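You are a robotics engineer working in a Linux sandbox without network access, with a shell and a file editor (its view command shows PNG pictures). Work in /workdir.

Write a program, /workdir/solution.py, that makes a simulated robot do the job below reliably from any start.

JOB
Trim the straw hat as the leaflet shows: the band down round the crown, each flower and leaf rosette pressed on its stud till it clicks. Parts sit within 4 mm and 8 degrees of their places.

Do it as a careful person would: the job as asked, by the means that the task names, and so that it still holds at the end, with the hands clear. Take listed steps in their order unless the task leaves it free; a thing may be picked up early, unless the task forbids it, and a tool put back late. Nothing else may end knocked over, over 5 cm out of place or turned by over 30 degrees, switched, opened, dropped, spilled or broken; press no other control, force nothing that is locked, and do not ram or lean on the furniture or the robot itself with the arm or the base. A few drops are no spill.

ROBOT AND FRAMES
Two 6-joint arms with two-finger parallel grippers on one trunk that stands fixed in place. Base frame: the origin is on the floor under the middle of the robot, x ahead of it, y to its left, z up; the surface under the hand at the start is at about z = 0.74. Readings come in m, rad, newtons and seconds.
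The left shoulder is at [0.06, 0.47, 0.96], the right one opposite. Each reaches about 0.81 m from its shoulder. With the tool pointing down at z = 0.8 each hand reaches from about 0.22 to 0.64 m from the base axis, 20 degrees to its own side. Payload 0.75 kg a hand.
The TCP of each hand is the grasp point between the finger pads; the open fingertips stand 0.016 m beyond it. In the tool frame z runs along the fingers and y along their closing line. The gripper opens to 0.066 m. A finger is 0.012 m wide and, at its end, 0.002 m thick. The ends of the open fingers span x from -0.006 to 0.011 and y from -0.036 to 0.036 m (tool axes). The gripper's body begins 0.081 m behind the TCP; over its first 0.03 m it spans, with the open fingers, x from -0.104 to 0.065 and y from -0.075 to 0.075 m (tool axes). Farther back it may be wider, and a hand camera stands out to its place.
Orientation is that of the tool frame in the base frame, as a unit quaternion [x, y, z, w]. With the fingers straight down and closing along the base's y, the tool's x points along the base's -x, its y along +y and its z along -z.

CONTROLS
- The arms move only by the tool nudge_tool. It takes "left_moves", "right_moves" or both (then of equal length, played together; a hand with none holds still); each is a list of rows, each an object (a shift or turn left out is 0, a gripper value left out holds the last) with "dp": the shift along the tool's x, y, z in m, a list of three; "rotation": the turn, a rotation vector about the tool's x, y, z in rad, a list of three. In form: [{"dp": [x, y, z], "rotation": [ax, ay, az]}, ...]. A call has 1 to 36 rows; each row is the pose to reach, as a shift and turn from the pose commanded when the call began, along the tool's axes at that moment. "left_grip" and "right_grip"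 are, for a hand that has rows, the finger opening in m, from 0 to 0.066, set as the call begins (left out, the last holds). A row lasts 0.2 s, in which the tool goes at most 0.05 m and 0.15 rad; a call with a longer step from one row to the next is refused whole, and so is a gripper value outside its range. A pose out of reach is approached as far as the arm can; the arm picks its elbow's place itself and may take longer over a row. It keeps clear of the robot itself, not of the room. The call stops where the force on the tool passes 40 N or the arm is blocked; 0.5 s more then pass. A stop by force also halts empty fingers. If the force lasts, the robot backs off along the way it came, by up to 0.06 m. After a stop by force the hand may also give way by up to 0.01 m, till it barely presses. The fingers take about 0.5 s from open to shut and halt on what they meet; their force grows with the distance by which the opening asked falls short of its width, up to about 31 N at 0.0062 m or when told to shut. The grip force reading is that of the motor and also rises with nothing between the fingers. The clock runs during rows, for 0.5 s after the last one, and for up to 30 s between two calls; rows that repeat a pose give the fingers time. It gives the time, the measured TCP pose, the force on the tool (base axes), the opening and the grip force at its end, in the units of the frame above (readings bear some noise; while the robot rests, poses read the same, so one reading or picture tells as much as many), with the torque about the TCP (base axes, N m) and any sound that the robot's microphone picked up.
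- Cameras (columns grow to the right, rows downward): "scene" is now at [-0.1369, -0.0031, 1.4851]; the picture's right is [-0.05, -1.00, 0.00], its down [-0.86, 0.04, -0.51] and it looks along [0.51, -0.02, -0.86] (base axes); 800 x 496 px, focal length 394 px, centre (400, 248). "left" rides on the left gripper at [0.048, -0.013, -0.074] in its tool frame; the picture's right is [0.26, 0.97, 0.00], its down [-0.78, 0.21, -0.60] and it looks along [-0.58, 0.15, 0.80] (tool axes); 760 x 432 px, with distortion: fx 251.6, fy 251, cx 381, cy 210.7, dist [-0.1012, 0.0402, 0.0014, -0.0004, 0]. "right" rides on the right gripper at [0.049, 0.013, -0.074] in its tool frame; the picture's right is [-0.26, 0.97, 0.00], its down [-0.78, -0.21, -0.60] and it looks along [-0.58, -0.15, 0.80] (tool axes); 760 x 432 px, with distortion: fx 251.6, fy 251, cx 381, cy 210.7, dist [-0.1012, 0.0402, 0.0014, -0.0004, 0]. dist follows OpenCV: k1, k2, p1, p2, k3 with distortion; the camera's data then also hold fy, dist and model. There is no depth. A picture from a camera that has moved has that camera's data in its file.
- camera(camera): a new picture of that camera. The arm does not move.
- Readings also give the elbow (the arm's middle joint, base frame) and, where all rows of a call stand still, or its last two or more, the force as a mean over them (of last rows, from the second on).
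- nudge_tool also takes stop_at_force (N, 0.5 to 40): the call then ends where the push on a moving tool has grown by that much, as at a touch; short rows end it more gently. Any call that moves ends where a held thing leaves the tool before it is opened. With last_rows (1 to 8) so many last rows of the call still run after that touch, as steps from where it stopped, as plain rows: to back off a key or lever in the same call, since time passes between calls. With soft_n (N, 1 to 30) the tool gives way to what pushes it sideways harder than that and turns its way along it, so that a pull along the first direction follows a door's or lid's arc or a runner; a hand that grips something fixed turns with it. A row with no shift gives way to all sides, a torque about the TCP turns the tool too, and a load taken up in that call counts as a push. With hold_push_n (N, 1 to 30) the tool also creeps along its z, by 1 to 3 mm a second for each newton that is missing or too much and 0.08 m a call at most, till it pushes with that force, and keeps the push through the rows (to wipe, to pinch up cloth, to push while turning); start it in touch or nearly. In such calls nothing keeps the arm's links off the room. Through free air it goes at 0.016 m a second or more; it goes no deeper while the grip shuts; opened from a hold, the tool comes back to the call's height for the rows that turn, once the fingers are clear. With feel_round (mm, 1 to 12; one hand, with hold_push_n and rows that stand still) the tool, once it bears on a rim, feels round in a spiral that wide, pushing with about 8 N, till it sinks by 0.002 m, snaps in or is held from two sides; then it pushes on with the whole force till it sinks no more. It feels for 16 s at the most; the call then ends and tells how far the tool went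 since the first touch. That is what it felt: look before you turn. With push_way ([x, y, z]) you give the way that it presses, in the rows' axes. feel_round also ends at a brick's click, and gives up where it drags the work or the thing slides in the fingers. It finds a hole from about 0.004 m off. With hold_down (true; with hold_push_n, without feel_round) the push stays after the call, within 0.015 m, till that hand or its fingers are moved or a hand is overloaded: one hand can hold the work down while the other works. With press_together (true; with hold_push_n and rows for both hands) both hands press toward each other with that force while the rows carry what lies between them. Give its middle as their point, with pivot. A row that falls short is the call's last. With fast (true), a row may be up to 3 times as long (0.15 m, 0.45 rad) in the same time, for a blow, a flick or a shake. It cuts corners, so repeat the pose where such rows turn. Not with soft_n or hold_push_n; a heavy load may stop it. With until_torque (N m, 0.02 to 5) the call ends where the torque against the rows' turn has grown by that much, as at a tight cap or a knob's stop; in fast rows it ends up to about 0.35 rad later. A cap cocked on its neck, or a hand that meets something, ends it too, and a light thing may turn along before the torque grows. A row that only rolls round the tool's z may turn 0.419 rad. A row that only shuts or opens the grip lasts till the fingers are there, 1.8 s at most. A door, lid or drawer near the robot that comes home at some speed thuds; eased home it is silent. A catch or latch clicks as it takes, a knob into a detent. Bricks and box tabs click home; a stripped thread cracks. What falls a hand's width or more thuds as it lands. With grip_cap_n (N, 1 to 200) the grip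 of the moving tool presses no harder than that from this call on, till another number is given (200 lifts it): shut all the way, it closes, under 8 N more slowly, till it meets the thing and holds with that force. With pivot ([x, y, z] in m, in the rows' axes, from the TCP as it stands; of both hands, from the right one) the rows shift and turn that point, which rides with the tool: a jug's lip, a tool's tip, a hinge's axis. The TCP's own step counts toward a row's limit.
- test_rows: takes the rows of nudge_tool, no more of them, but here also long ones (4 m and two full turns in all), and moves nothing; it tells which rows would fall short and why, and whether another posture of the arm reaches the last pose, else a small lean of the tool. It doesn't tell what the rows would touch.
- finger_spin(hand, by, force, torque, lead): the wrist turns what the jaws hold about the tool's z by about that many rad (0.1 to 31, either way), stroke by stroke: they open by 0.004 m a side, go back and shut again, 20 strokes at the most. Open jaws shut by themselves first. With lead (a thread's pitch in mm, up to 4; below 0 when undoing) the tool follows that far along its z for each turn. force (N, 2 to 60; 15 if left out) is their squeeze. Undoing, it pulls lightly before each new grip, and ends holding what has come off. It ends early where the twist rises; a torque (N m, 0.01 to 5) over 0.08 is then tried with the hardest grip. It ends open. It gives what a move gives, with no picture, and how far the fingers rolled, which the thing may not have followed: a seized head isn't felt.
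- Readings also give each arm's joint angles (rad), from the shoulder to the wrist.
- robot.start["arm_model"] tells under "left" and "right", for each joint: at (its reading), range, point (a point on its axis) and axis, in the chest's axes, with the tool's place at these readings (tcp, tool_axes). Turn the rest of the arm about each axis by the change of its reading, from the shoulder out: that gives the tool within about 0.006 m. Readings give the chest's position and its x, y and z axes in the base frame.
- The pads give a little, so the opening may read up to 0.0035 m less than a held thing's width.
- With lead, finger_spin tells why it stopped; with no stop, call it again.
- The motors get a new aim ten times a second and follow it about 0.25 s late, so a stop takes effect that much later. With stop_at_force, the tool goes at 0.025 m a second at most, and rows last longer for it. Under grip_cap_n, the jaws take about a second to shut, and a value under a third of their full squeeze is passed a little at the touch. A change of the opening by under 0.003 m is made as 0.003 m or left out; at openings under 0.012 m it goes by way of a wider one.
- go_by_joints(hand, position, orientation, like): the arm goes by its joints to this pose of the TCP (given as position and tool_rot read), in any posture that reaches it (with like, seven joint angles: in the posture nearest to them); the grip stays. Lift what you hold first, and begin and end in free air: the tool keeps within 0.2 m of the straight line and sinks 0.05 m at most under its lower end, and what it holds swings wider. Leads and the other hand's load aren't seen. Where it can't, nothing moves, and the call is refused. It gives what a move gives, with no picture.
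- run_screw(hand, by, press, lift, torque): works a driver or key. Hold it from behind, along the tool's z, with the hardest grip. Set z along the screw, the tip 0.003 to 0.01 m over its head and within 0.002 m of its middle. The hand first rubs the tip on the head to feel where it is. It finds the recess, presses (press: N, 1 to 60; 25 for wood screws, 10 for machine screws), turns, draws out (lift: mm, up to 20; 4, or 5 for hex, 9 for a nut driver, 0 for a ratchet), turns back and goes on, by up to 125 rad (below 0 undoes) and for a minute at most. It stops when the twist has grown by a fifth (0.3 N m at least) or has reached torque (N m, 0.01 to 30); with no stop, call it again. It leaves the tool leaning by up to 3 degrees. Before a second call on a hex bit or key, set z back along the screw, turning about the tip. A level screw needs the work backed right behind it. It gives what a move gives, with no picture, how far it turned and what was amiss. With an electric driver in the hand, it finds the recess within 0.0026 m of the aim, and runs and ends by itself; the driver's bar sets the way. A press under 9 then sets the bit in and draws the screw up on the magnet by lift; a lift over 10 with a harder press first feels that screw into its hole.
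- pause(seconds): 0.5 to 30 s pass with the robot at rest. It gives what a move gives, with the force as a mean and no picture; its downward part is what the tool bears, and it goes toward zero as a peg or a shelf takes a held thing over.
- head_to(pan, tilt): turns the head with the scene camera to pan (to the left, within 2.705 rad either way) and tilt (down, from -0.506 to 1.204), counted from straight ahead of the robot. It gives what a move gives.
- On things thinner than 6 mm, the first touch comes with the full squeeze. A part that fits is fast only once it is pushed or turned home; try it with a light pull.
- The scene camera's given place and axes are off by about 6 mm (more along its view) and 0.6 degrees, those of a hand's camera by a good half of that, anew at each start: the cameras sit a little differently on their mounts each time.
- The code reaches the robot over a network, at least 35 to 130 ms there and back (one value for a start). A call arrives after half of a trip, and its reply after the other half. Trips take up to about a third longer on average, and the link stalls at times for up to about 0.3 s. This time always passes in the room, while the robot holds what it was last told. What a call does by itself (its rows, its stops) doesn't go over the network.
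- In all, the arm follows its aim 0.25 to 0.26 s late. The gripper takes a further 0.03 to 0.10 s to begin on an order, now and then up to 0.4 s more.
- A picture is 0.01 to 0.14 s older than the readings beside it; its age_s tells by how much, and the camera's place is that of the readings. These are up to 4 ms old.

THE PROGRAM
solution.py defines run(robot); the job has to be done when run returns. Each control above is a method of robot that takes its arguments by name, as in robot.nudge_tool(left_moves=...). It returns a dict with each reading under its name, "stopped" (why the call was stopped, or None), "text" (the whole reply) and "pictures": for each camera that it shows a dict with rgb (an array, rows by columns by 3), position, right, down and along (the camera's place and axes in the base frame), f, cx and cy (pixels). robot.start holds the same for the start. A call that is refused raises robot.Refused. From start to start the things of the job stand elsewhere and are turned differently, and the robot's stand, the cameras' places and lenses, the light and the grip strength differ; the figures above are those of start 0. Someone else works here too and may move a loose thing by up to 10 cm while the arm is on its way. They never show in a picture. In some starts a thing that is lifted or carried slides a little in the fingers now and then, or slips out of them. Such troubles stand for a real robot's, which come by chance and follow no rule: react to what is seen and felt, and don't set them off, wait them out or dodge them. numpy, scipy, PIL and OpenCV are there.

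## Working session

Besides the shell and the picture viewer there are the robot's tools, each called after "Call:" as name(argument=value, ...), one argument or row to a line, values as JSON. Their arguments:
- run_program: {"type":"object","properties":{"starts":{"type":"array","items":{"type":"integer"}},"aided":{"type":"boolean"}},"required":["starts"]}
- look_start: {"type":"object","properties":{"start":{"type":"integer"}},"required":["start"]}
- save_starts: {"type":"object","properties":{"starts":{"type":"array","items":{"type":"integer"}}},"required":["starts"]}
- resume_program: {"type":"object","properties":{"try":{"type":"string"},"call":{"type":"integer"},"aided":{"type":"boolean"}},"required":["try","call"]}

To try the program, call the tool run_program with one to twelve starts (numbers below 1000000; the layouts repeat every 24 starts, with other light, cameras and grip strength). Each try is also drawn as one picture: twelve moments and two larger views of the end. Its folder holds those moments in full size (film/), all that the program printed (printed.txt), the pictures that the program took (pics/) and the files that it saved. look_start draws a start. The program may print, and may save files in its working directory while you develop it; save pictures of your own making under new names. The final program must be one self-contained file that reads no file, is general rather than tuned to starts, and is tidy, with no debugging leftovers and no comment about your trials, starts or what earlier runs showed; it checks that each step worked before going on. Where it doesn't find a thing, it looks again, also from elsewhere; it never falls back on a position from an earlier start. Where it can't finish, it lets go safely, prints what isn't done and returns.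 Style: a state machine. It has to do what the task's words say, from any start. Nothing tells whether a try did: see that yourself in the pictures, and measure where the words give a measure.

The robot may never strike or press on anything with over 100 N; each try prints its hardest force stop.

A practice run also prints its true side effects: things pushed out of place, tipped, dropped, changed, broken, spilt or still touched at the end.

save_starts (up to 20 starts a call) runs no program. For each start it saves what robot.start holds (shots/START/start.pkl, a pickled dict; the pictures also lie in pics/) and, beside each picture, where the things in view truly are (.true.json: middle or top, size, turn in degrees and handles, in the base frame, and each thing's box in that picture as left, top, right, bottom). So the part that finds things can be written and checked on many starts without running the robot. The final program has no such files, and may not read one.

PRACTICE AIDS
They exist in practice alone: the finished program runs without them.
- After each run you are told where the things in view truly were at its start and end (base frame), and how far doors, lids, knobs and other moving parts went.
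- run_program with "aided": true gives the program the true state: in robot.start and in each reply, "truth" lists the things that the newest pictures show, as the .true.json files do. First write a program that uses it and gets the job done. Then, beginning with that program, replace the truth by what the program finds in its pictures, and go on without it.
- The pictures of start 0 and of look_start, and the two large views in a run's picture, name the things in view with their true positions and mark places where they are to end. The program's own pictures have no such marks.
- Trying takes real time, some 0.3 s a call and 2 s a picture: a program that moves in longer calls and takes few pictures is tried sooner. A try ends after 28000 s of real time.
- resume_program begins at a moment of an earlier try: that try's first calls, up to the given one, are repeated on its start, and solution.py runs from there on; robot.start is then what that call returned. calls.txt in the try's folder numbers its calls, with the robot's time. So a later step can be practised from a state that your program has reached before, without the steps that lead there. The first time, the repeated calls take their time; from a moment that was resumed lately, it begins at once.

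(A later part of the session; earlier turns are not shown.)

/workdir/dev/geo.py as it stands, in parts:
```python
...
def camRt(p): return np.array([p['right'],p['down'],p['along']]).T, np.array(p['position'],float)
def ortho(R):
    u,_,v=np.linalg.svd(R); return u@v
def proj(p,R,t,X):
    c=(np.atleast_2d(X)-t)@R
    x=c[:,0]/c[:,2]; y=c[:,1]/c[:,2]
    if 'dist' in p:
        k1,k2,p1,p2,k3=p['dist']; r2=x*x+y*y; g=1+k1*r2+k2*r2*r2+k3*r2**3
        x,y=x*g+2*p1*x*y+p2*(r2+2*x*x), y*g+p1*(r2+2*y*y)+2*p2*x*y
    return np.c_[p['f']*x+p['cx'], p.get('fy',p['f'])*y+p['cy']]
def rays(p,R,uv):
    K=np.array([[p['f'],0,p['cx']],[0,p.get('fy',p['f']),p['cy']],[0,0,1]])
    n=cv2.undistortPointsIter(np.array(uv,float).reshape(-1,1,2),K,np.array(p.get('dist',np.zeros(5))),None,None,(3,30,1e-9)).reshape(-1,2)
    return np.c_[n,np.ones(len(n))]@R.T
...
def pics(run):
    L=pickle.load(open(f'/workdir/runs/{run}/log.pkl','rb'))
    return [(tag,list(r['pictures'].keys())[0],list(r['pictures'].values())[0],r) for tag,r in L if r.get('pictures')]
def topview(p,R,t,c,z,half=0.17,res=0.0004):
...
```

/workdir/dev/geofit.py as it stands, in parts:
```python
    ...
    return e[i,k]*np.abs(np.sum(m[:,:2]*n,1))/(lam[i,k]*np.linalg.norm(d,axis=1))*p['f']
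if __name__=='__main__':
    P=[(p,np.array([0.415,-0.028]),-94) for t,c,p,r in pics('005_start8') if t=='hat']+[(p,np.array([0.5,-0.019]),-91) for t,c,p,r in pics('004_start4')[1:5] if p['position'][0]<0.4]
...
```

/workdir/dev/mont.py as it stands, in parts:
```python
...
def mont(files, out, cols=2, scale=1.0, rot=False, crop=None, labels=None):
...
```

View /tmp/a.png

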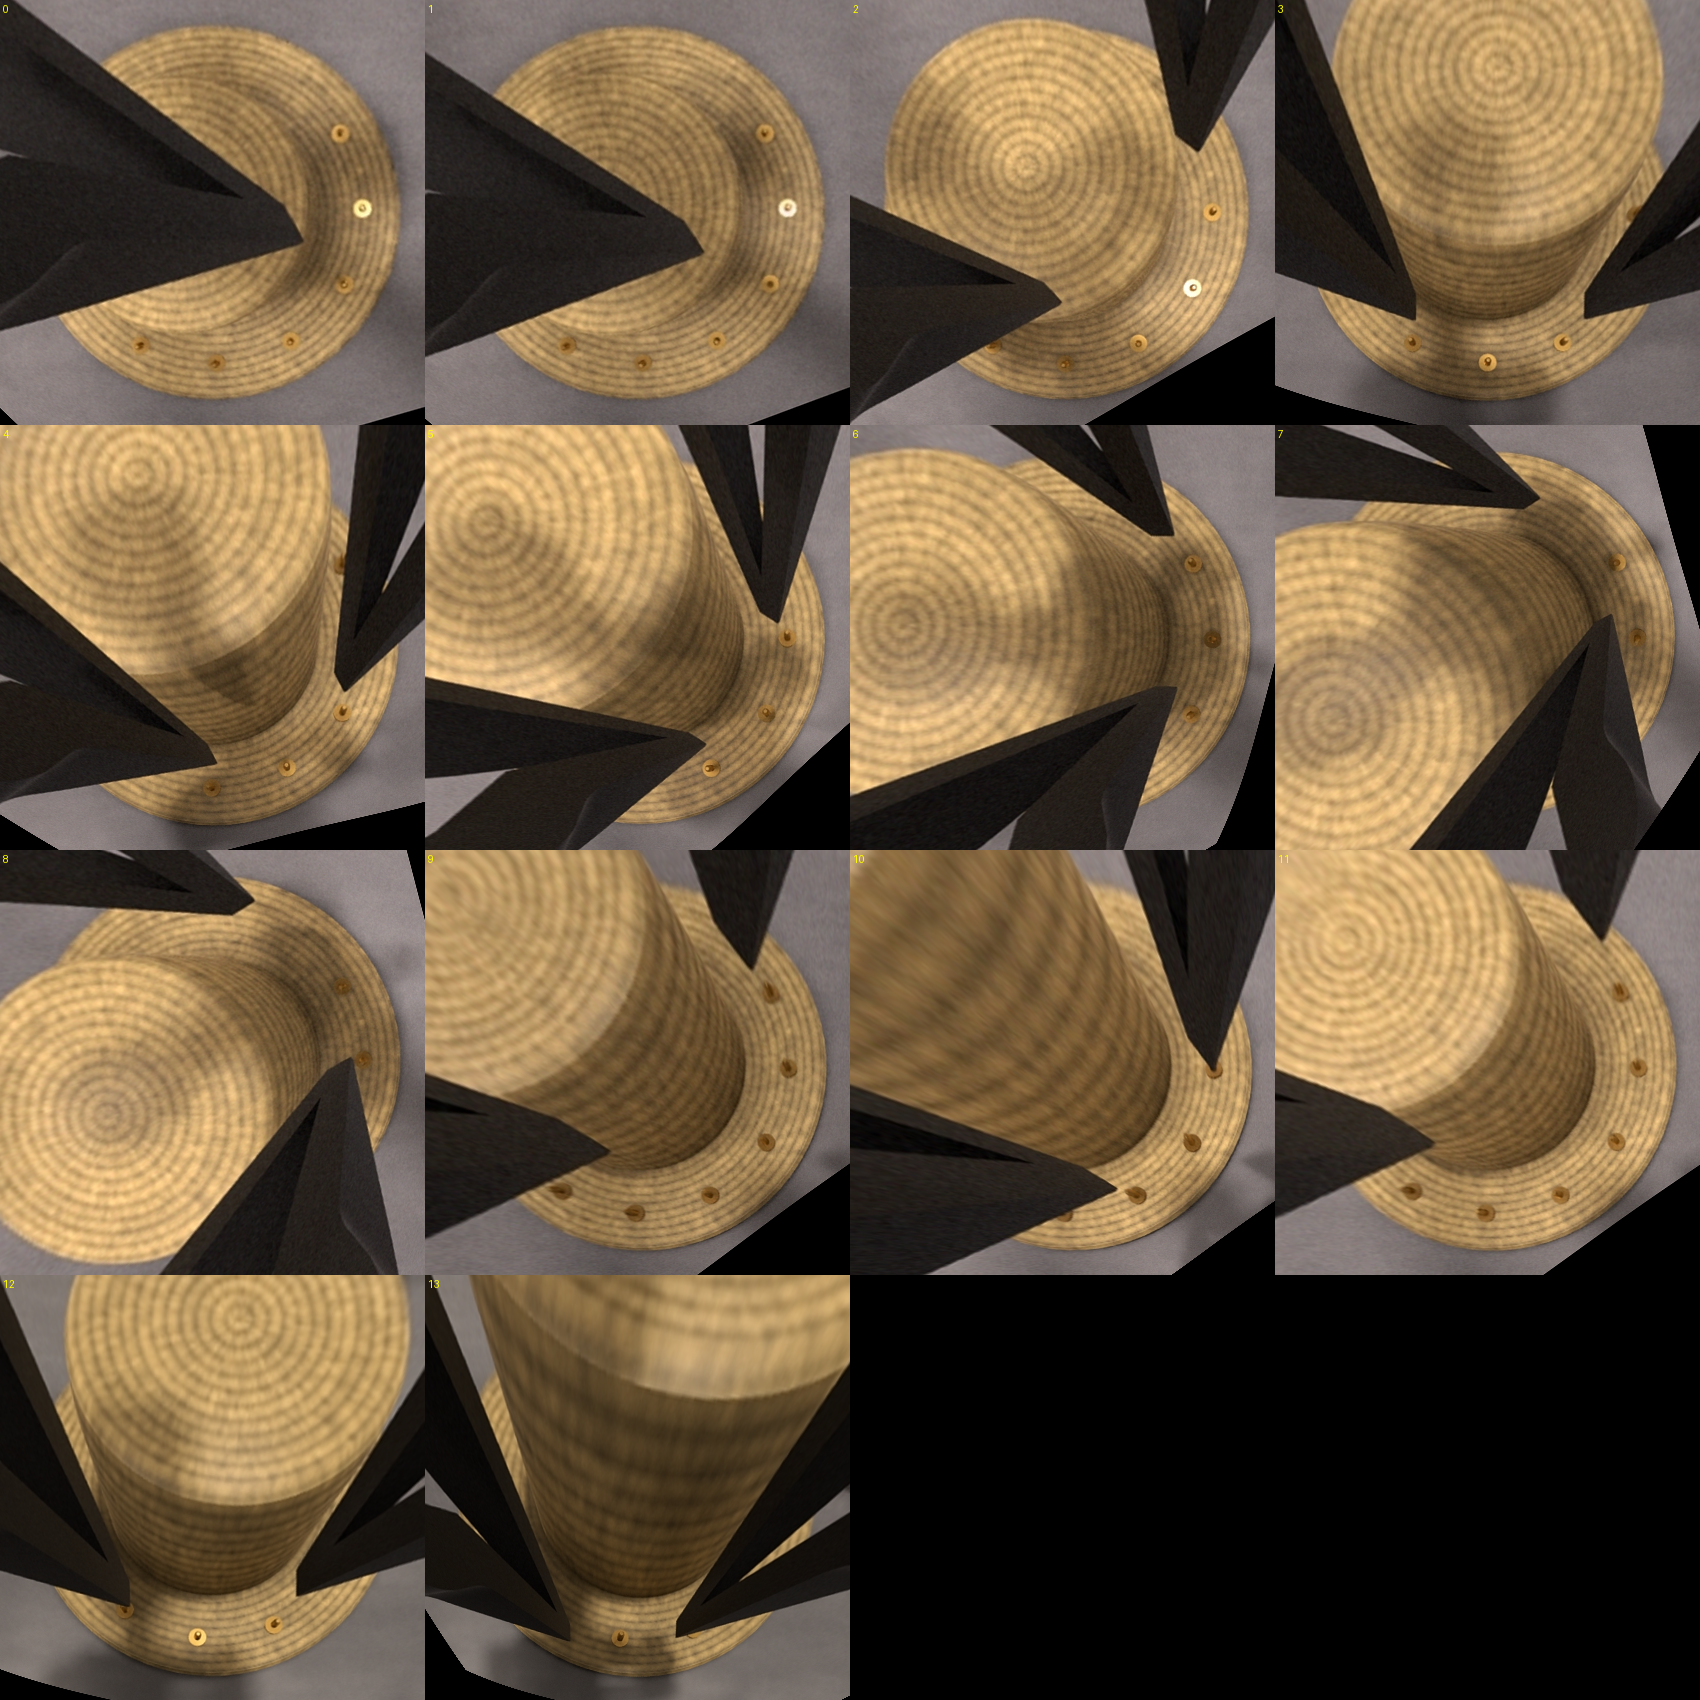

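```bash
cd /workdir; cat > dev/finger_fit.py <<'EOF'
import sys; sys.path.insert(0,'/workdir/dev')
from geo import *; from mont import mont
from scipy.ndimage import map_coordinates
P=[(p,r['state']) for t,c,p,r in pics('005_start8') if t=='gap']
# rough corner clicks in the 180-degree-turned 0.75 montage -> refine by line fits
out=[]
for p,st in P[:6]:
    R,t=camRt(p); R=ortho(R); Q=Rot.from_quat(st['right_tool_rot']).as_matrix(); q=np.array(st['right_position'])
    Rc=Q.T@R; tc=Q.T@(t-q); g=st['right_finger_gap']/2
    im=cv2.resize(p['rgb'],None,fx=2,fy=2,interpolation=cv2.INTER_CUBIC); im=(255*(im/255.)**0.5).astype(np.uint8)
    for s in (-1,1):
        for x in (-0.006,0.006):
            uv=proj(p,Rc,tc,[x,s*g,0.016])[0]; cv2.circle(im,tuple((uv*2+.5).astype(int)),3,(255,0,0),-1)
        uv=proj(p,Rc,tc,[0,s*g,0.0])[0]; cv2.circle(im,tuple((uv*2+.5).astype(int)),3,(0,255,0),-1)
    out.append(im[200:700,400:1150])
mont(out,'/tmp/a.png',cols=2)
EOF
python3 dev/finger_fit.py
```

```text
(no output)
```

View /tmp/a.png

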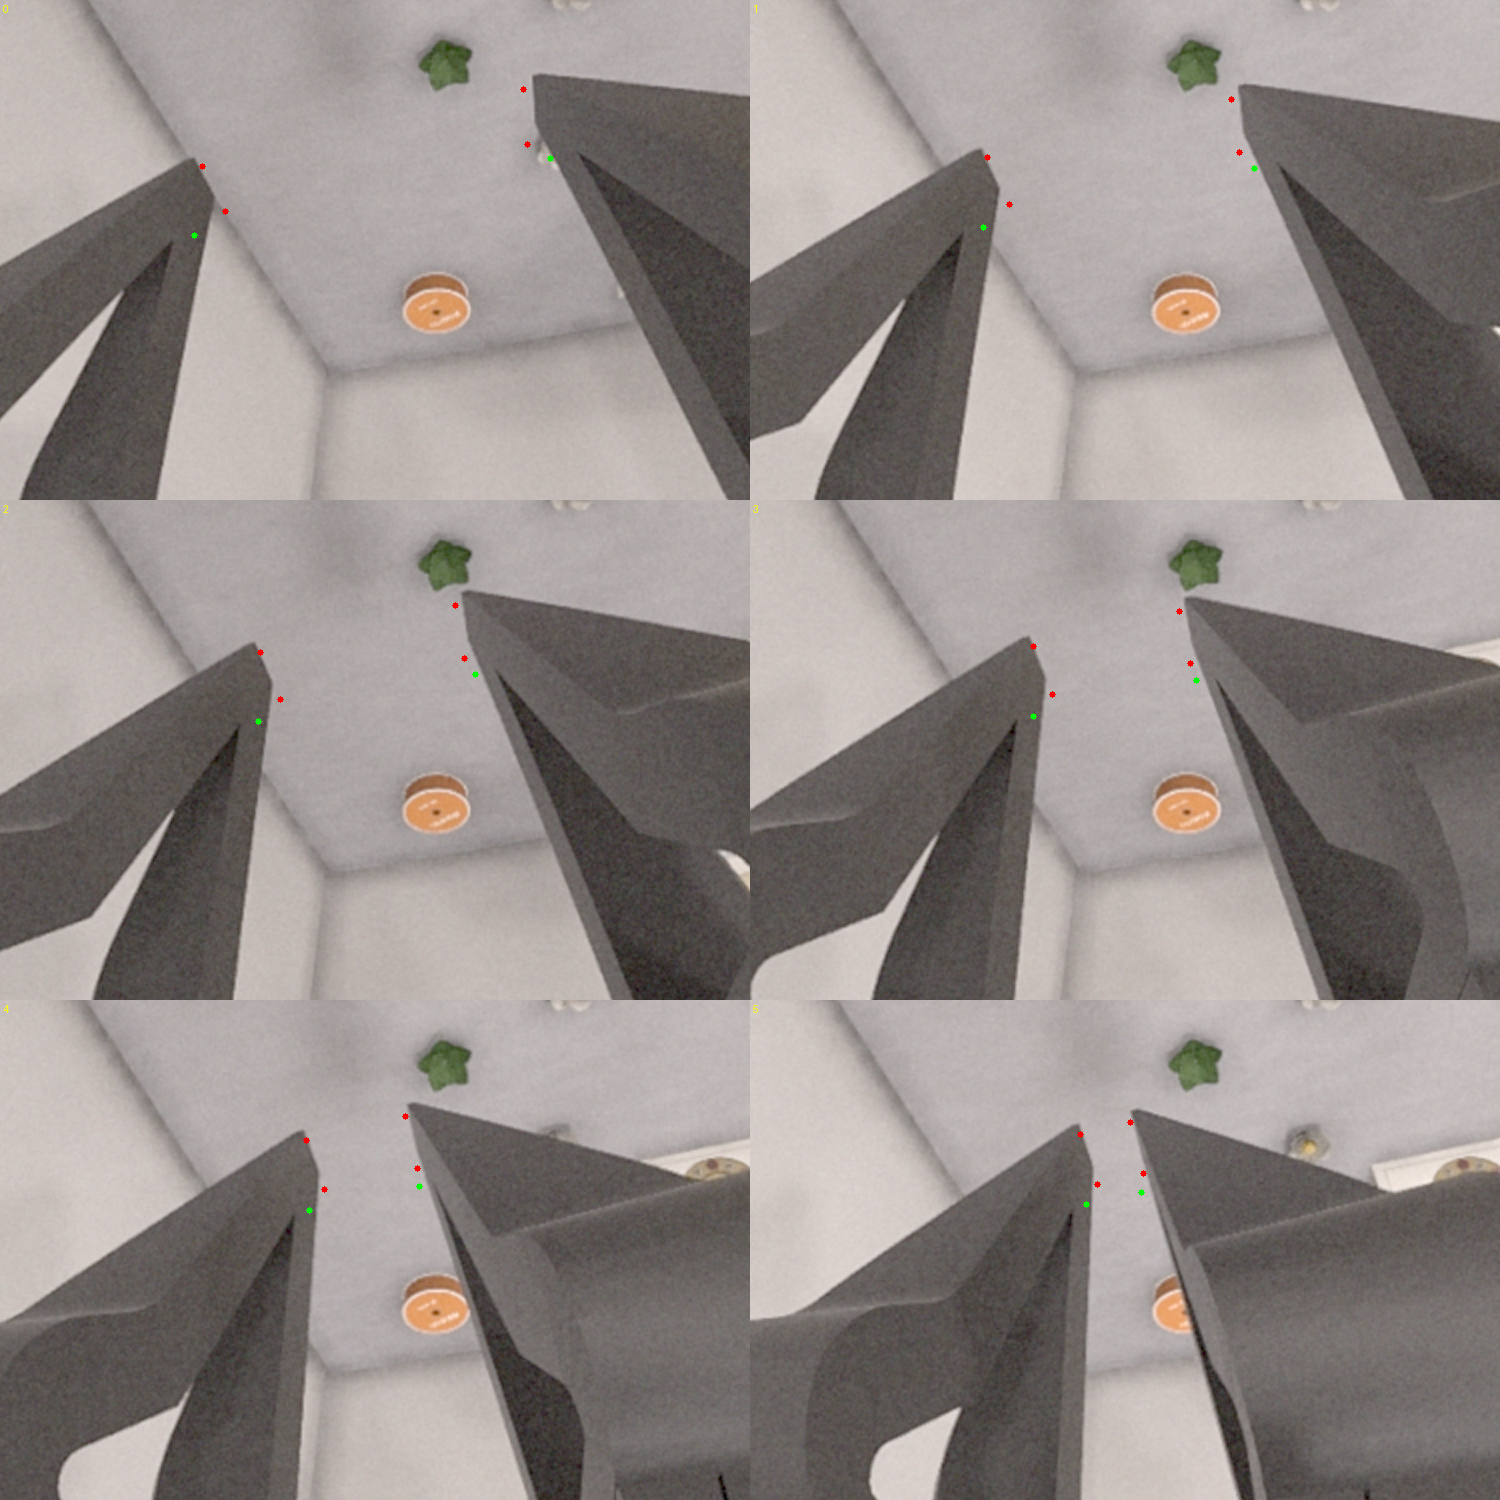

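```bash
cd /workdir; cat > dev/finger_fit.py <<'EOF'
import sys; sys.path.insert(0,'/workdir/dev')
from geo import *; from mont import mont
from scipy.ndimage import map_coordinates
def lines(M,gap):
    xa,xb,yt,ztip,xc,yc,xd,yd,yb=M
    L=[]
    for s in (-1,1):
        P=lambda x,y,z: np.array([x,s*(gap/2+y),z])
        A=P(xa,yt,ztip);B=P(xb,yt,ztip);B2=P(xb,yt+yb,ztip);C=P(xc,yc,ztip-0.04);D=P(xd,yd,ztip-0.016)
        L+=[(C,A,s),(A,B,s),(B2,D,s)]
    return L
def samples(p,R,t,M,gap):
    U=[];N=[];K=[]
    for k,(a,b,s) in enumerate(lines(M,gap)):
        u=np.linspace(0.2,0.8,10) if k%3==1 else np.linspace(0.08,0.92,24)
        X=a+(b-a)*u[:,None]; uv=proj(p,R,t,X); d=proj(p,R,t,X+(b-a)*0.01)-uv; d/=np.linalg.norm(d,axis=1)[:,None]
        U.append(uv);N.append(np.c_[d[:,1],-d[:,0]]*s);K+=[k]*len(u)
    return np.vstack(U),np.vstack(N),np.array(K)
def res(p,R,t,M,gap,d,K):
    n=np.array([np.cross(a-t,b-t) for a,b,s in lines(M,gap)]); n/=np.linalg.norm(n,axis=1)[:,None]
    return np.sum((d@R.T)*n[K],1)*p['f']
def edges(p,I,R,t,M,gap,w):
    U,N,K=samples(p,R,t,M,gap); s=np.arange(-w-1,w+1.01,.25); Q=U[:,None]+N[:,None]*s[None,:,None]
    pr=map_coordinates(I,[Q[...,1],Q[...,0]],order=1,mode='nearest'); d=pr[:,8:]-pr[:,:-8]
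    ww=np.clip(d-0.6*d.max(1)[:,None],0,None); sk=(ww*s[4:-4]).sum(1)/(ww.sum(1)+1e-9)
    ok=d.max(1)>12
    e=(U+N*sk[:,None])[ok]; d=rays(p,np.eye(3),e); return d/np.linalg.norm(d,axis=1)[:,None],K[ok],e
M0=np.array([-0.005,0.005,0.0,0.016,-0.008,0.0,0.011,0.012,0.001])
def prep(p,st,h):
    R,t=camRt(p); R=ortho(R); Q=Rot.from_quat(st[h+'_tool_rot']).as_matrix(); q=np.array(st[h+'_position'])
    return dict(p=p,R=Q.T@R,t=Q.T@(t-q),gap=st[h+'_finger_gap'],I=cv2.GaussianBlur(p['rgb'].astype(np.float32).mean(2),(0,0),0.6))
def coarse(v,M):
    U,N,K=samples(v['p'],v['R'],v['t'],M,v['gap']); X=np.vstack([a+(b-a)*(np.linspace(0.2,0.8,10) if k%3==1 else np.linspace(0.08,0.92,24))[:,None] for k,(a,b,s) in enumerate(lines(M,v['gap']))])[::2]; N=N[::2]
    g=np.arange(-12,12.1,1.5)/1000; G=np.stack(np.meshgrid(g,g,g),-1).reshape(-1,3)
    uv=proj(v['p'],v['R'],v['t'],(X[None]-G[:,None]).reshape(-1,3)).reshape(len(G),-1,2)
    L=np.log(v['I']+20); f=lambda Q: map_coordinates(L,[Q[...,1],Q[...,0]],order=0,mode='nearest')
    sc=np.clip(f(uv+4*N)-f(uv-4*N),-0.5,0.5).mean(1); return G[sc.argmax()],sc.max()
def pose(v,x): return Rot.from_rotvec(x[:3]).as_matrix()@v['R'], v['t']+x[3:]
if __name__=='__main__':
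    groups=[[prep(p,r['state'],'right') for t,c,p,r in pics('005_start8') if t=='gap'][:5]]
    for s in range(24):
        st=pickle.load(open(f'/workdir/shots/{s}/start.pkl','rb'))
        for h in ('left','right'): groups.append([prep(st['pictures'][h],st,h)])
    M=M0.copy(); X=np.zeros((len(groups),6))
    U,N,K=samples(groups[0][0]['p'],groups[0][0]['R'],groups[0][0]['t'],M,0.066); print(U[[0,24,34]],N[[0,24,34]])
    from scipy.sparse import lil_matrix
    for it in range(6):
        if it in (0,2):
            for i,g in enumerate(groups): X[i]=0; X[i,3:],sc=coarse(g[0],M)
        E=[[edges(v['p'],v['I'],*pose(v,x),M,v['gap'],[10,6,6,3,2,2][it]) for v in g] for g,x in zip(groups,X)]
        def Fi(i,M,x): return np.concatenate([res(v['p'],*pose(v,x),M,v['gap'],e[0],e[1]) for v,e in zip(groups[i],E[i])]+[x[:3]/0.006*0.3,x[3:]/0.0035*0.3])
        for gn in range(8):
            H=np.zeros((9+X.size,)*2); b=np.zeros(9+X.size)
            for i,x in enumerate(X):
                z=np.r_[M,x]; r=Fi(i,M,x); J=np.array([(Fi(i,(z+1e-6*e)[:9],(z+1e-6*e)[9:])-r)/1e-6 for e in np.eye(15)]).T
                w=1/(1+(r/(2 if it<3 else 0.4))**2); w[-6:]=1; ix=np.r_[0:9,9+6*i:15+6*i]
                H[np.ix_(ix,ix)]+=J.T@(J*w[:,None]); b[ix]+=J.T@(w*r)
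            pw=(0.3/0.004)**2; H[:9,:9]+=np.eye(9)*pw; b[:9]+=pw*(M-M0)
            dz=-np.linalg.solve(H,b); M=M+dz[:9]; X=X+dz[9:].reshape(-1,6)
        print(it,M*1000,np.median([np.median(np.abs(Fi(i,M,x))) for i,x in enumerate(X)]))
    for i,x in enumerate(X): print(i,np.degrees(x[:3]).round(2),(x[3:]*1000).round(1),len(E[i][0][0]),np.median(np.abs(Fi(i,M,x))).round(2))
    print(np.degrees(X[:,:3].std(0)),X[:,3:].std(0)*1000,X[:,3:].mean(0)*1000)
    out=[]
    for i in range(0,48,4):
        v=groups[i][0]; im=cv2.resize(v['p']['rgb'],None,fx=2,fy=2); U,N,K=samples(v['p'],*pose(v,X[i]),M,v['gap'])
        for u in U: cv2.circle(im,tuple((u*2+.5).astype(int)),1,(255,0,0),-1)
        out.append(im[200:700,400:1150])
    mont(out,'/tmp/a.png',cols=3,scale=0.75)
EOF
time python3 dev/finger_fit.py
```

```text
[[291.059  274.1407]
 [309.7945 200.2971]
 [296.599  186.7304]] [[ 0.9614  0.2751]
 [ 0.8884 -0.459 ]
 [-0.3268 -0.9451]]
0 [ -1.284    8.3422  -0.1345  15.5429 -15.5554   3.7632  11.8576   8.4629   2.5407] 0.06843353404480586
1 [ -1.2629   8.3453  -0.1416  15.428  -15.6627   3.8191  11.8238   8.6074   2.6573] 0.06553476743269987
2 [ -1.2413   8.3181  -0.1811  15.2475 -16.1394   4.0413  11.7045   8.9251   2.6587] 0.06262708879861455
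3 [ -1.2842   8.4163  -0.1549  15.2936 -15.6312   3.7883  11.7561   8.6532   2.2708] 0.05557337209323949
4 [ -1.2727   8.4178  -0.1677  15.2614 -15.5624   3.7477  11.7826   8.5869   2.2945] 0.05755623714183788
5 [ -1.273    8.4179  -0.1675  15.2617 -15.5638   3.7483  11.7823   8.5871   2.2934] 0.05720811577982229
0 [0.35 0.08 0.04] [-1.7 -0.4  3.1] 116 0.09
1 [-0.51 -0.01 -0.25] [ 2.2 -2.4  1.9] 116 0.09
2 [ 0.44  0.25 -0.03] [ 1.4 -2.7 -0. ] 116 0.07
3 [-0.45 -0.13  0.02] [ 3.2 -2.4  2.3] 115 0.06
4 [-0.36 -0.09 -0.05] [-0.6  0.4  3. ] 116 0.05
5 [-0.13  0.07 -0.25] [ 3.5 -3.1 -3.4] 116 0.04
6 [-0.09 -0.23  0.31] [-1.1 -0.9 -6.3] 116 0.06
7 [-0.27 -0.17 -0.02] [-5.1  2.2 -4. ] 116 0.07
8 [ 0.13 -0.05  0.05] [-4.  -1.7  0.3] 116 0.05
9 [-0.39  0.09  0.16] [ 0.1  1.4 -2.7] 116 0.06
10 [0.03 0.18 0.19] [-2.5 -1.8  2.9] 116 0.06
11 [-0.06 -0.17 -0.19] [-1.8  2.1 -1.5] 107 0.05
12 [-0.11  0.18 -0.06] [ 3.8  2.4 -3.7] 116 0.05
13 [-0.13  0.25 -0.19] [ 4.8  0.8 -4.8] 112 0.05
14 [-0.08  0.05 -0.21] [0.4 3.9 2.9] 116 0.05
15 [ 0.11  0.05 -0.05] [-2.9  0.1  1.2] 114 0.06
16 [ 0.35  0.31 -0.04] [ 0.3 -1.3  2.7] 116 0.04
17 [-0.    0.17 -0.47] [-3.3 -2.  -1.1] 116 0.07
18 [ 0.3   0.07 -0.02] [-1.7 -0.4  3.1] 116 0.06
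19 [-0.06 -0.2  -0.21] [ 0.  -0.8 -0.6] 112 0.08
20 [0.35 0.08 0.12] [-3.3  0.8  0.8] 116 0.05
21 [ 0.02 -0.3   0.39] [-6.8 -1.3  3.5] 114 0.06
22 [-0.02  0.03  0.09] [ 6.  -2.9  0.9] 116 0.06
23 [-0.17  0.12 -0.02] [-0.9  1.1  1.1] 114 0.07
24 [0.05 0.39 0.14] [ 4.1 -1.1 -8. ] 116 0.05
25 [-0.13  0.04 -0.11] [-0.6 -2.5 -2.9] 116 0.1
26 [-0.11 -0.09 -0.05] [-5.6  0.4  3.4] 103 0.08
27 [ 0.07  0.11 -0.39] [-1.7 -1.6  2.8] 116 0.05
28 [ 0.16 -0.19 -0.24] [ 4.4  0.5 -0.1] 116 0.05
29 [-0.1  -0.27  0.11] [-3.6  1.2  7.5] 114 0.06
30 [-0.15 -0.04 -0.16] [-4.6 -3.1  5.2] 104 0.08
31 [-0.15 -0.32 -0.23] [1.6 1.2 3.3] 113 0.06
32 [ 0.03 -0.02 -0.37] [-2.   1.8  0. ] 116 0.05
33 [-0.06 -0.05  0.07] [ 0.  -0.7  6.6] 116 0.06
34 [-0.12 -0.21  0.02] [ 1.3  0.8 -2.5] 116 0.05
35 [-0.11  0.27 -0.17] [ 1.8 -4.  -5.4] 116 0.08
36 [-0.11 -0.28  0.07] [0.7 2.8 5.7] 116 0.06
37 [-0.35 -0.21  0.03] [ 5.4  1.  -8.6] 116 0.06
38 [-0.16  0.13  0.13] [10.1  3.9 -9.5] 113 0.05
39 [ 0.01 -0.16 -0.42] [-1.8  0.9  4.4] 115 0.07
40 [-0.04 -0.07 -0.09] [-5.1  2.2 -0.5] 113 0.04
41 [-0.2   0.24 -0.18] [ 0.9 -1.   3.8] 116 0.05
42 [0.24 0.19 0.14] [ 3.   2.2 -2.6] 116 0.05
43 [-0.05  0.01 -0.12] [-1.5 -0.6  3.9] 116 0.06
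44 [-0.25 -0.02  0.02] [ 0.6 -0.2  3.6] 116 0.05
45 [-0.08  0.13 -0.29] [-0.8  1.1 -1.2] 116 0.05
46 [ 0.06 -0.35  0.4 ] [-0.7 -2.1 -3.1] 116 0.05
47 [-0.21 -0.12 -0.32] [ 0.2 -3.9 -2.9] 108 0.06
48 [-0.02 -0.11  0.34] [ 3.8 -2.4 -3.9] 116 0.05
[0.2011 0.1788 0.2008] [3.3305 1.9749 3.9287] [-0.0057 -0.2463  0.0116]
real	0m11.303s
user	0m13.241s
sys	0m0.801s
```

View /tmp/a.png

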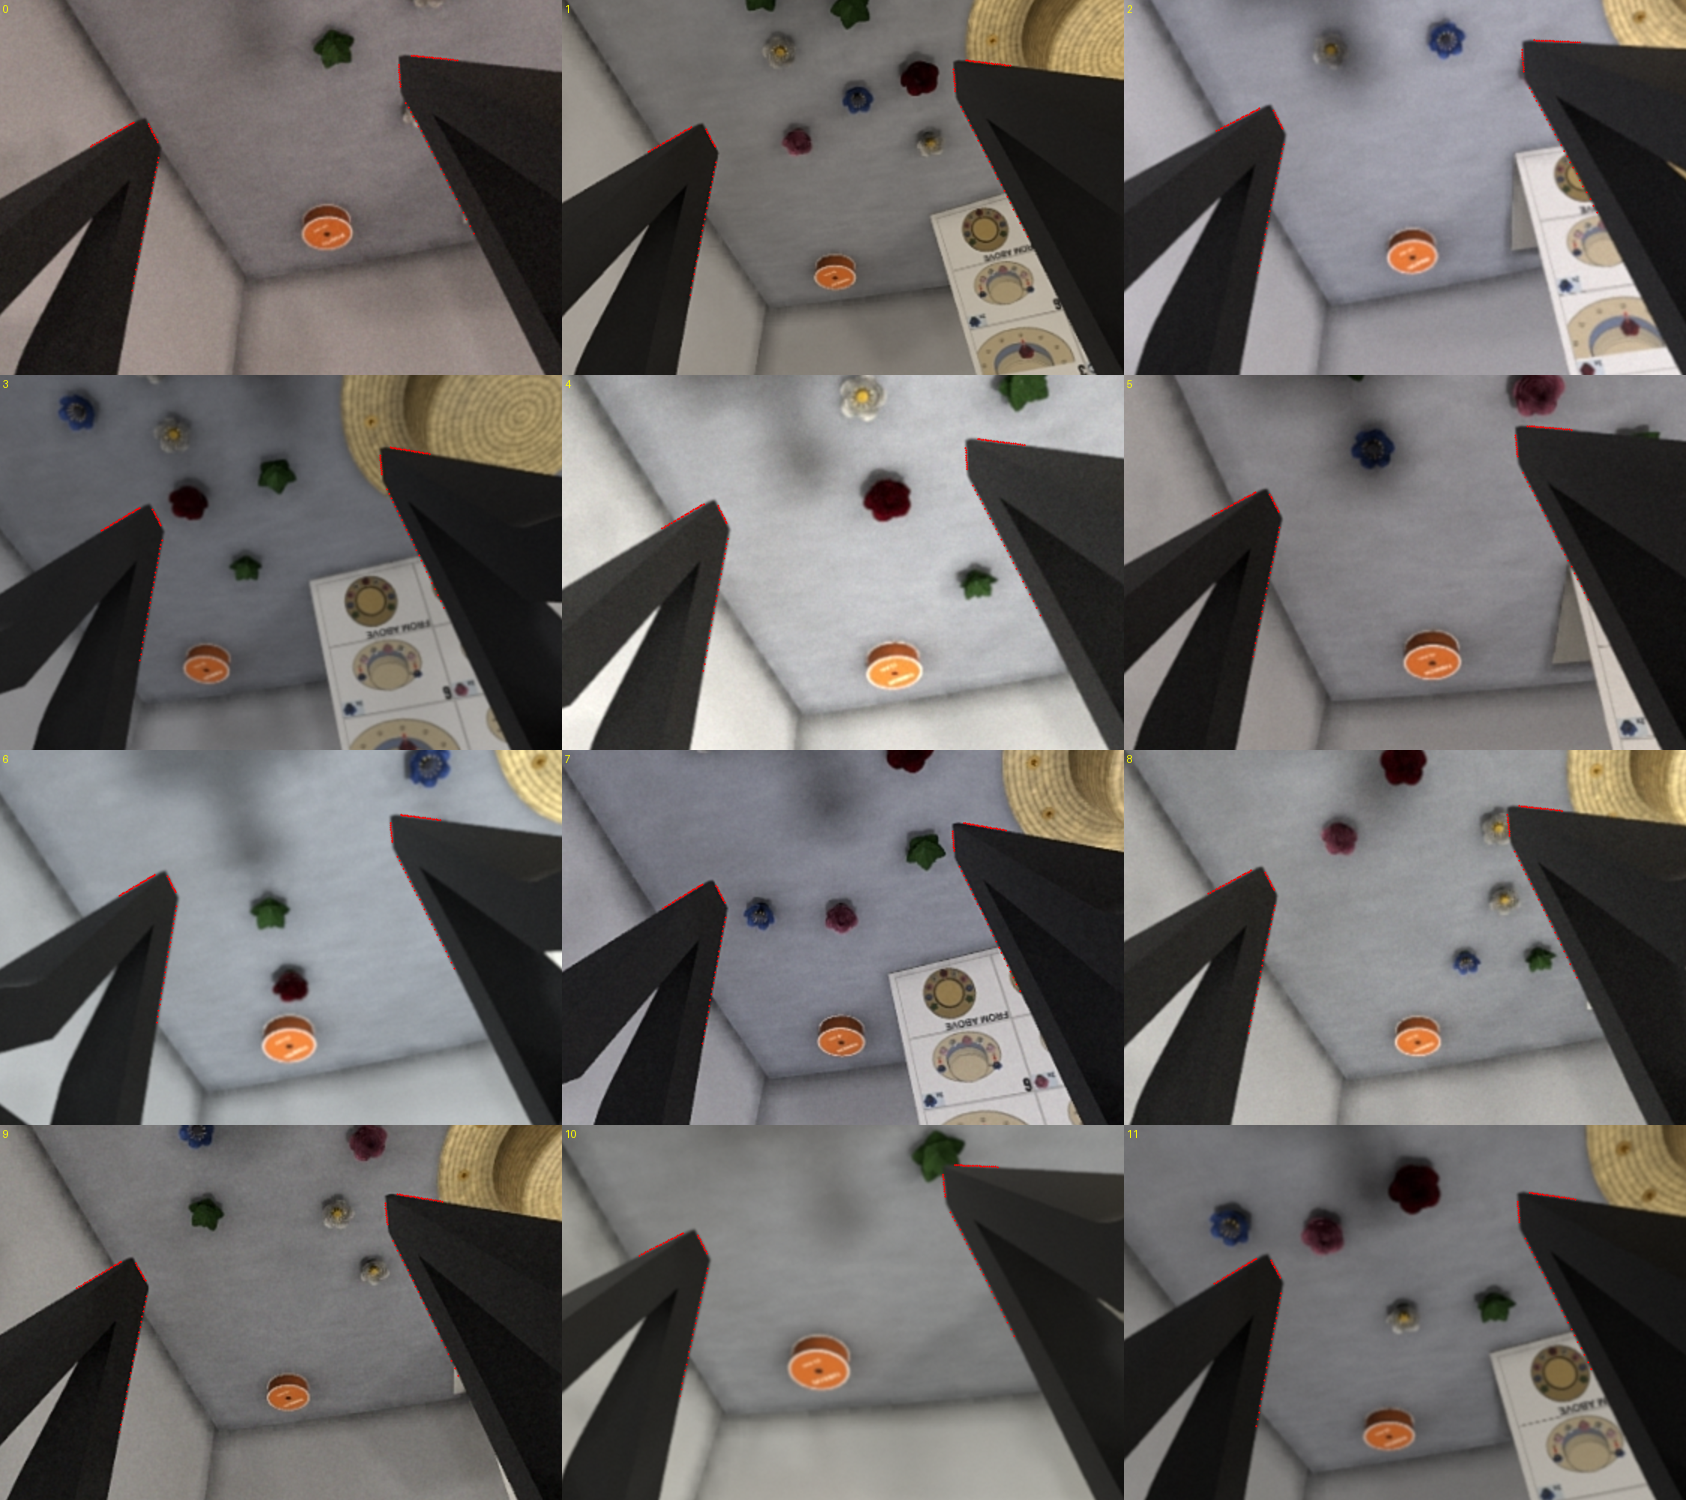

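```bash
cd /workdir; cat > dev/lib1.py <<'EOF'
import numpy as np, pickle, cv2, os, sys, time
from scipy.spatial.transform import Rotation as Rot
np.set_printoptions(precision=4, suppress=True, linewidth=200)
DOWN = np.diag([-1.0, 1.0, -1.0])
def expm(v): return Rot.from_rotvec(v).as_matrix()
def logm(R): return Rot.from_matrix(R).as_rotvec()
def Rz(a): return expm([0,0,a])
def Ry(a): return expm([0,a,0])
def Rx(a): return expm([a,0,0])
def ortho(R):
    u,_,v=np.linalg.svd(R); return u@v
J6=[0,1,3,4,5,6]
class Kin:
    def __init__(s, start, h):
        m=start['arm_model'][h]; c=np.array(start['chest position'])
        s.q0=np.array(m['at'])[J6]; s.pt=np.array(m['point'])[J6]+c; s.ax=np.array(m['axis'])[J6]; s.ax/=np.linalg.norm(s.ax,axis=1)[:,None]
        s.p0=np.array(m['tcp'])+c; s.R0=ortho(np.array(m['tool_axes']).T); s.rng=np.array(m['range'])[J6]; s.sh=s.pt[1]
    def chain(s,q):
        R=np.eye(3); t=np.zeros(3); P=[];A=[]
        for j in range(6):
            P.append(R@s.pt[j]+t); A.append(R@s.ax[j])
            E=expm(s.ax[j]*(q[j]-s.q0[j])); t=t+R@(s.pt[j]-E@s.pt[j]); R=R@E
        return R@s.p0+t, R@s.R0, np.array(P), np.array(A)
    def fk(s,q): return s.chain(q)[:2]
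    def jac(s,q):
        p,R,P,A=s.chain(q); return np.vstack([np.cross(A,p-P).T,A.T])
    def ik(s,p,R,q):
        q=np.array(q,float)
        for i in range(100):
            a,B=s.fk(q); e=np.r_[p-a,logm(R@B.T)]
            if np.abs(e).max()<1e-7: return q
            J=s.jac(q); d=np.linalg.solve(J.T@J+1e-6*np.eye(6),J.T@e); q=q+d*min(1,0.3/np.abs(d).max())
            q[2]=max(q[2],0.03)
        return None
class Bot:
    def __init__(s, robot):
        s.r = robot; s.last = robot.start; s.log=[('start',robot.start)]
        s.kin={h:Kin(robot.start,h) for h in ('left','right')} if 'arm_model' in robot.start else None
        s.cmd={h:s.pose(h) for h in ('left','right')}
    def pose(s, h):
        return np.array(s.last[h+'_position']), Rot.from_quat(s.last[h+'_tool_rot']).as_matrix()
    def q(s,h): return np.array(s.last[h+'_joint angles'])[J6]
    def note(s, rep, tag=''):
        if 'left_position' in rep: s.last = rep
        rep['cmd']=dict(s.cmd); s.log.append((tag, rep)); return rep
    def send(s,h,poses,grip=None,**kw):
        p0,R0=s.cmd[h]
        a={h+'_moves':[{'dp':(R0.T@(p-p0)).tolist(),'rotation':logm(R0.T@R).tolist()} for p,R in poses]}
        if grip is not None: a[h+'_grip']=grip
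        rep=s.r.nudge_tool(**a,**kw); s.cmd[h]=poses[-1]; s.note(rep,'move'); s.show(h,rep); return rep
    def show(s,h,rep):
        q,Q=s.pose(h); p,R=s.cmd[h]
        extra=[l for l in rep['text'].split('\n') if not l.startswith(('t:','left_','right_','chest','head','left joints','right joints'))]
        print(f"t={rep['t']:.1f}",h[0],'cmd',p,'lag',((q-p)*1000).round(1),np.degrees(logm(Q@R.T)).round(1),rep['stopped'],'F',rep[h+'_force'],'gap',rep[h+'_finger_gap'],rep[h+'_finger_force'],extra)
    def move(s,h,p,R=None,grip=None,step=0.03,hold=0,**kw):
        p0,R0=s.cmd[h]; p=np.array(p,float)
        if R is None: R=R0
        rv=logm(R0.T@R); n=int(max(1,np.ceil(np.linalg.norm(p-p0)/step),np.ceil(np.linalg.norm(rv)/0.12)))
        poses=[(p0+(p-p0)*(i+1)/n,R0@expm(rv*(i+1)/n)) for i in range(n)]
        return s.send(h,poses+poses[-1:]*hold,grip,**kw)
    def rel(s,h,d,**kw): return s.move(h,s.cmd[h][0]+np.array(d),**kw)
    def joints(s,h,p,R):
        rep=s.r.go_by_joints(hand=h,position=list(map(float,p)),orientation=Rot.from_matrix(R).as_quat().tolist(),like=s.last[h+'_joint angles'])
        s.cmd[h]=(np.array(p,float),R); s.note(rep,'joints'); s.show(h,rep); return rep
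    def cam(s, c, tag=''):
        rep = dict(s.r.camera(camera=c)); rep['state']={k:v for k,v in s.last.items() if k!='pictures'}
        s.log.append((tag or 'cam', rep)); return rep['pictures'][c]
    def save(s): pickle.dump(s.log, open('log.pkl','wb'))
def thing(rep, name): return [t for t in rep['truth'] if t['name']==name]
EOF
cat > dev/e3.py <<'EOF'
def run(robot):
    b = Bot(robot); rng=np.random.default_rng(1)
    try:
        hat=np.array(thing(robot.start,'straw hat')[0]['centre'])
        b.move('left',[0.35,0.45,1.0],DOWN); b.move('right',[0.35,-0.45,1.0],DOWN)
        for h,sg in (('right',-1),('left',1)):
            b.joints(h,[0.36,sg*0.40,0.98],DOWN); b.rel(h,[0,0,0],hold=2); b.cam(h,'fing')
            n=0
            for a in np.linspace(-25,125,34):
                for k in range(200):
                    ang=np.radians(180-sg*a); r=rng.uniform(0.11,0.22); z=rng.uniform(0.825,0.89)
                    p=np.array([hat[0]+r*np.cos(ang),hat[1]+r*np.sin(ang),z])
                    R=Rz(ang-np.pi+rng.uniform(-0.3,0.3))@Ry(rng.uniform(-0.55,0.1))@Rx(rng.uniform(-0.15,0.15))@DOWN
                    w=p-0.2*R[:,2]
                    if np.linalg.norm(w-b.kin[h].sh)<0.585 and (p+0.1*R[:,0]-0.1*R[:,2])[0]>0.2: break
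                else: continue
                b.move(h,p,R); b.cam(h,'hat')
            b.move(h,[hat[0],sg*0.3,0.92],Rz(-sg*1.2)@DOWN)
            b.move(h,[0.35,sg*0.45,1.0],DOWN)
    finally:
        b.save()
EOF
cat dev/lib1.py dev/e3.py > solution.py
```

```text
(no output)
```

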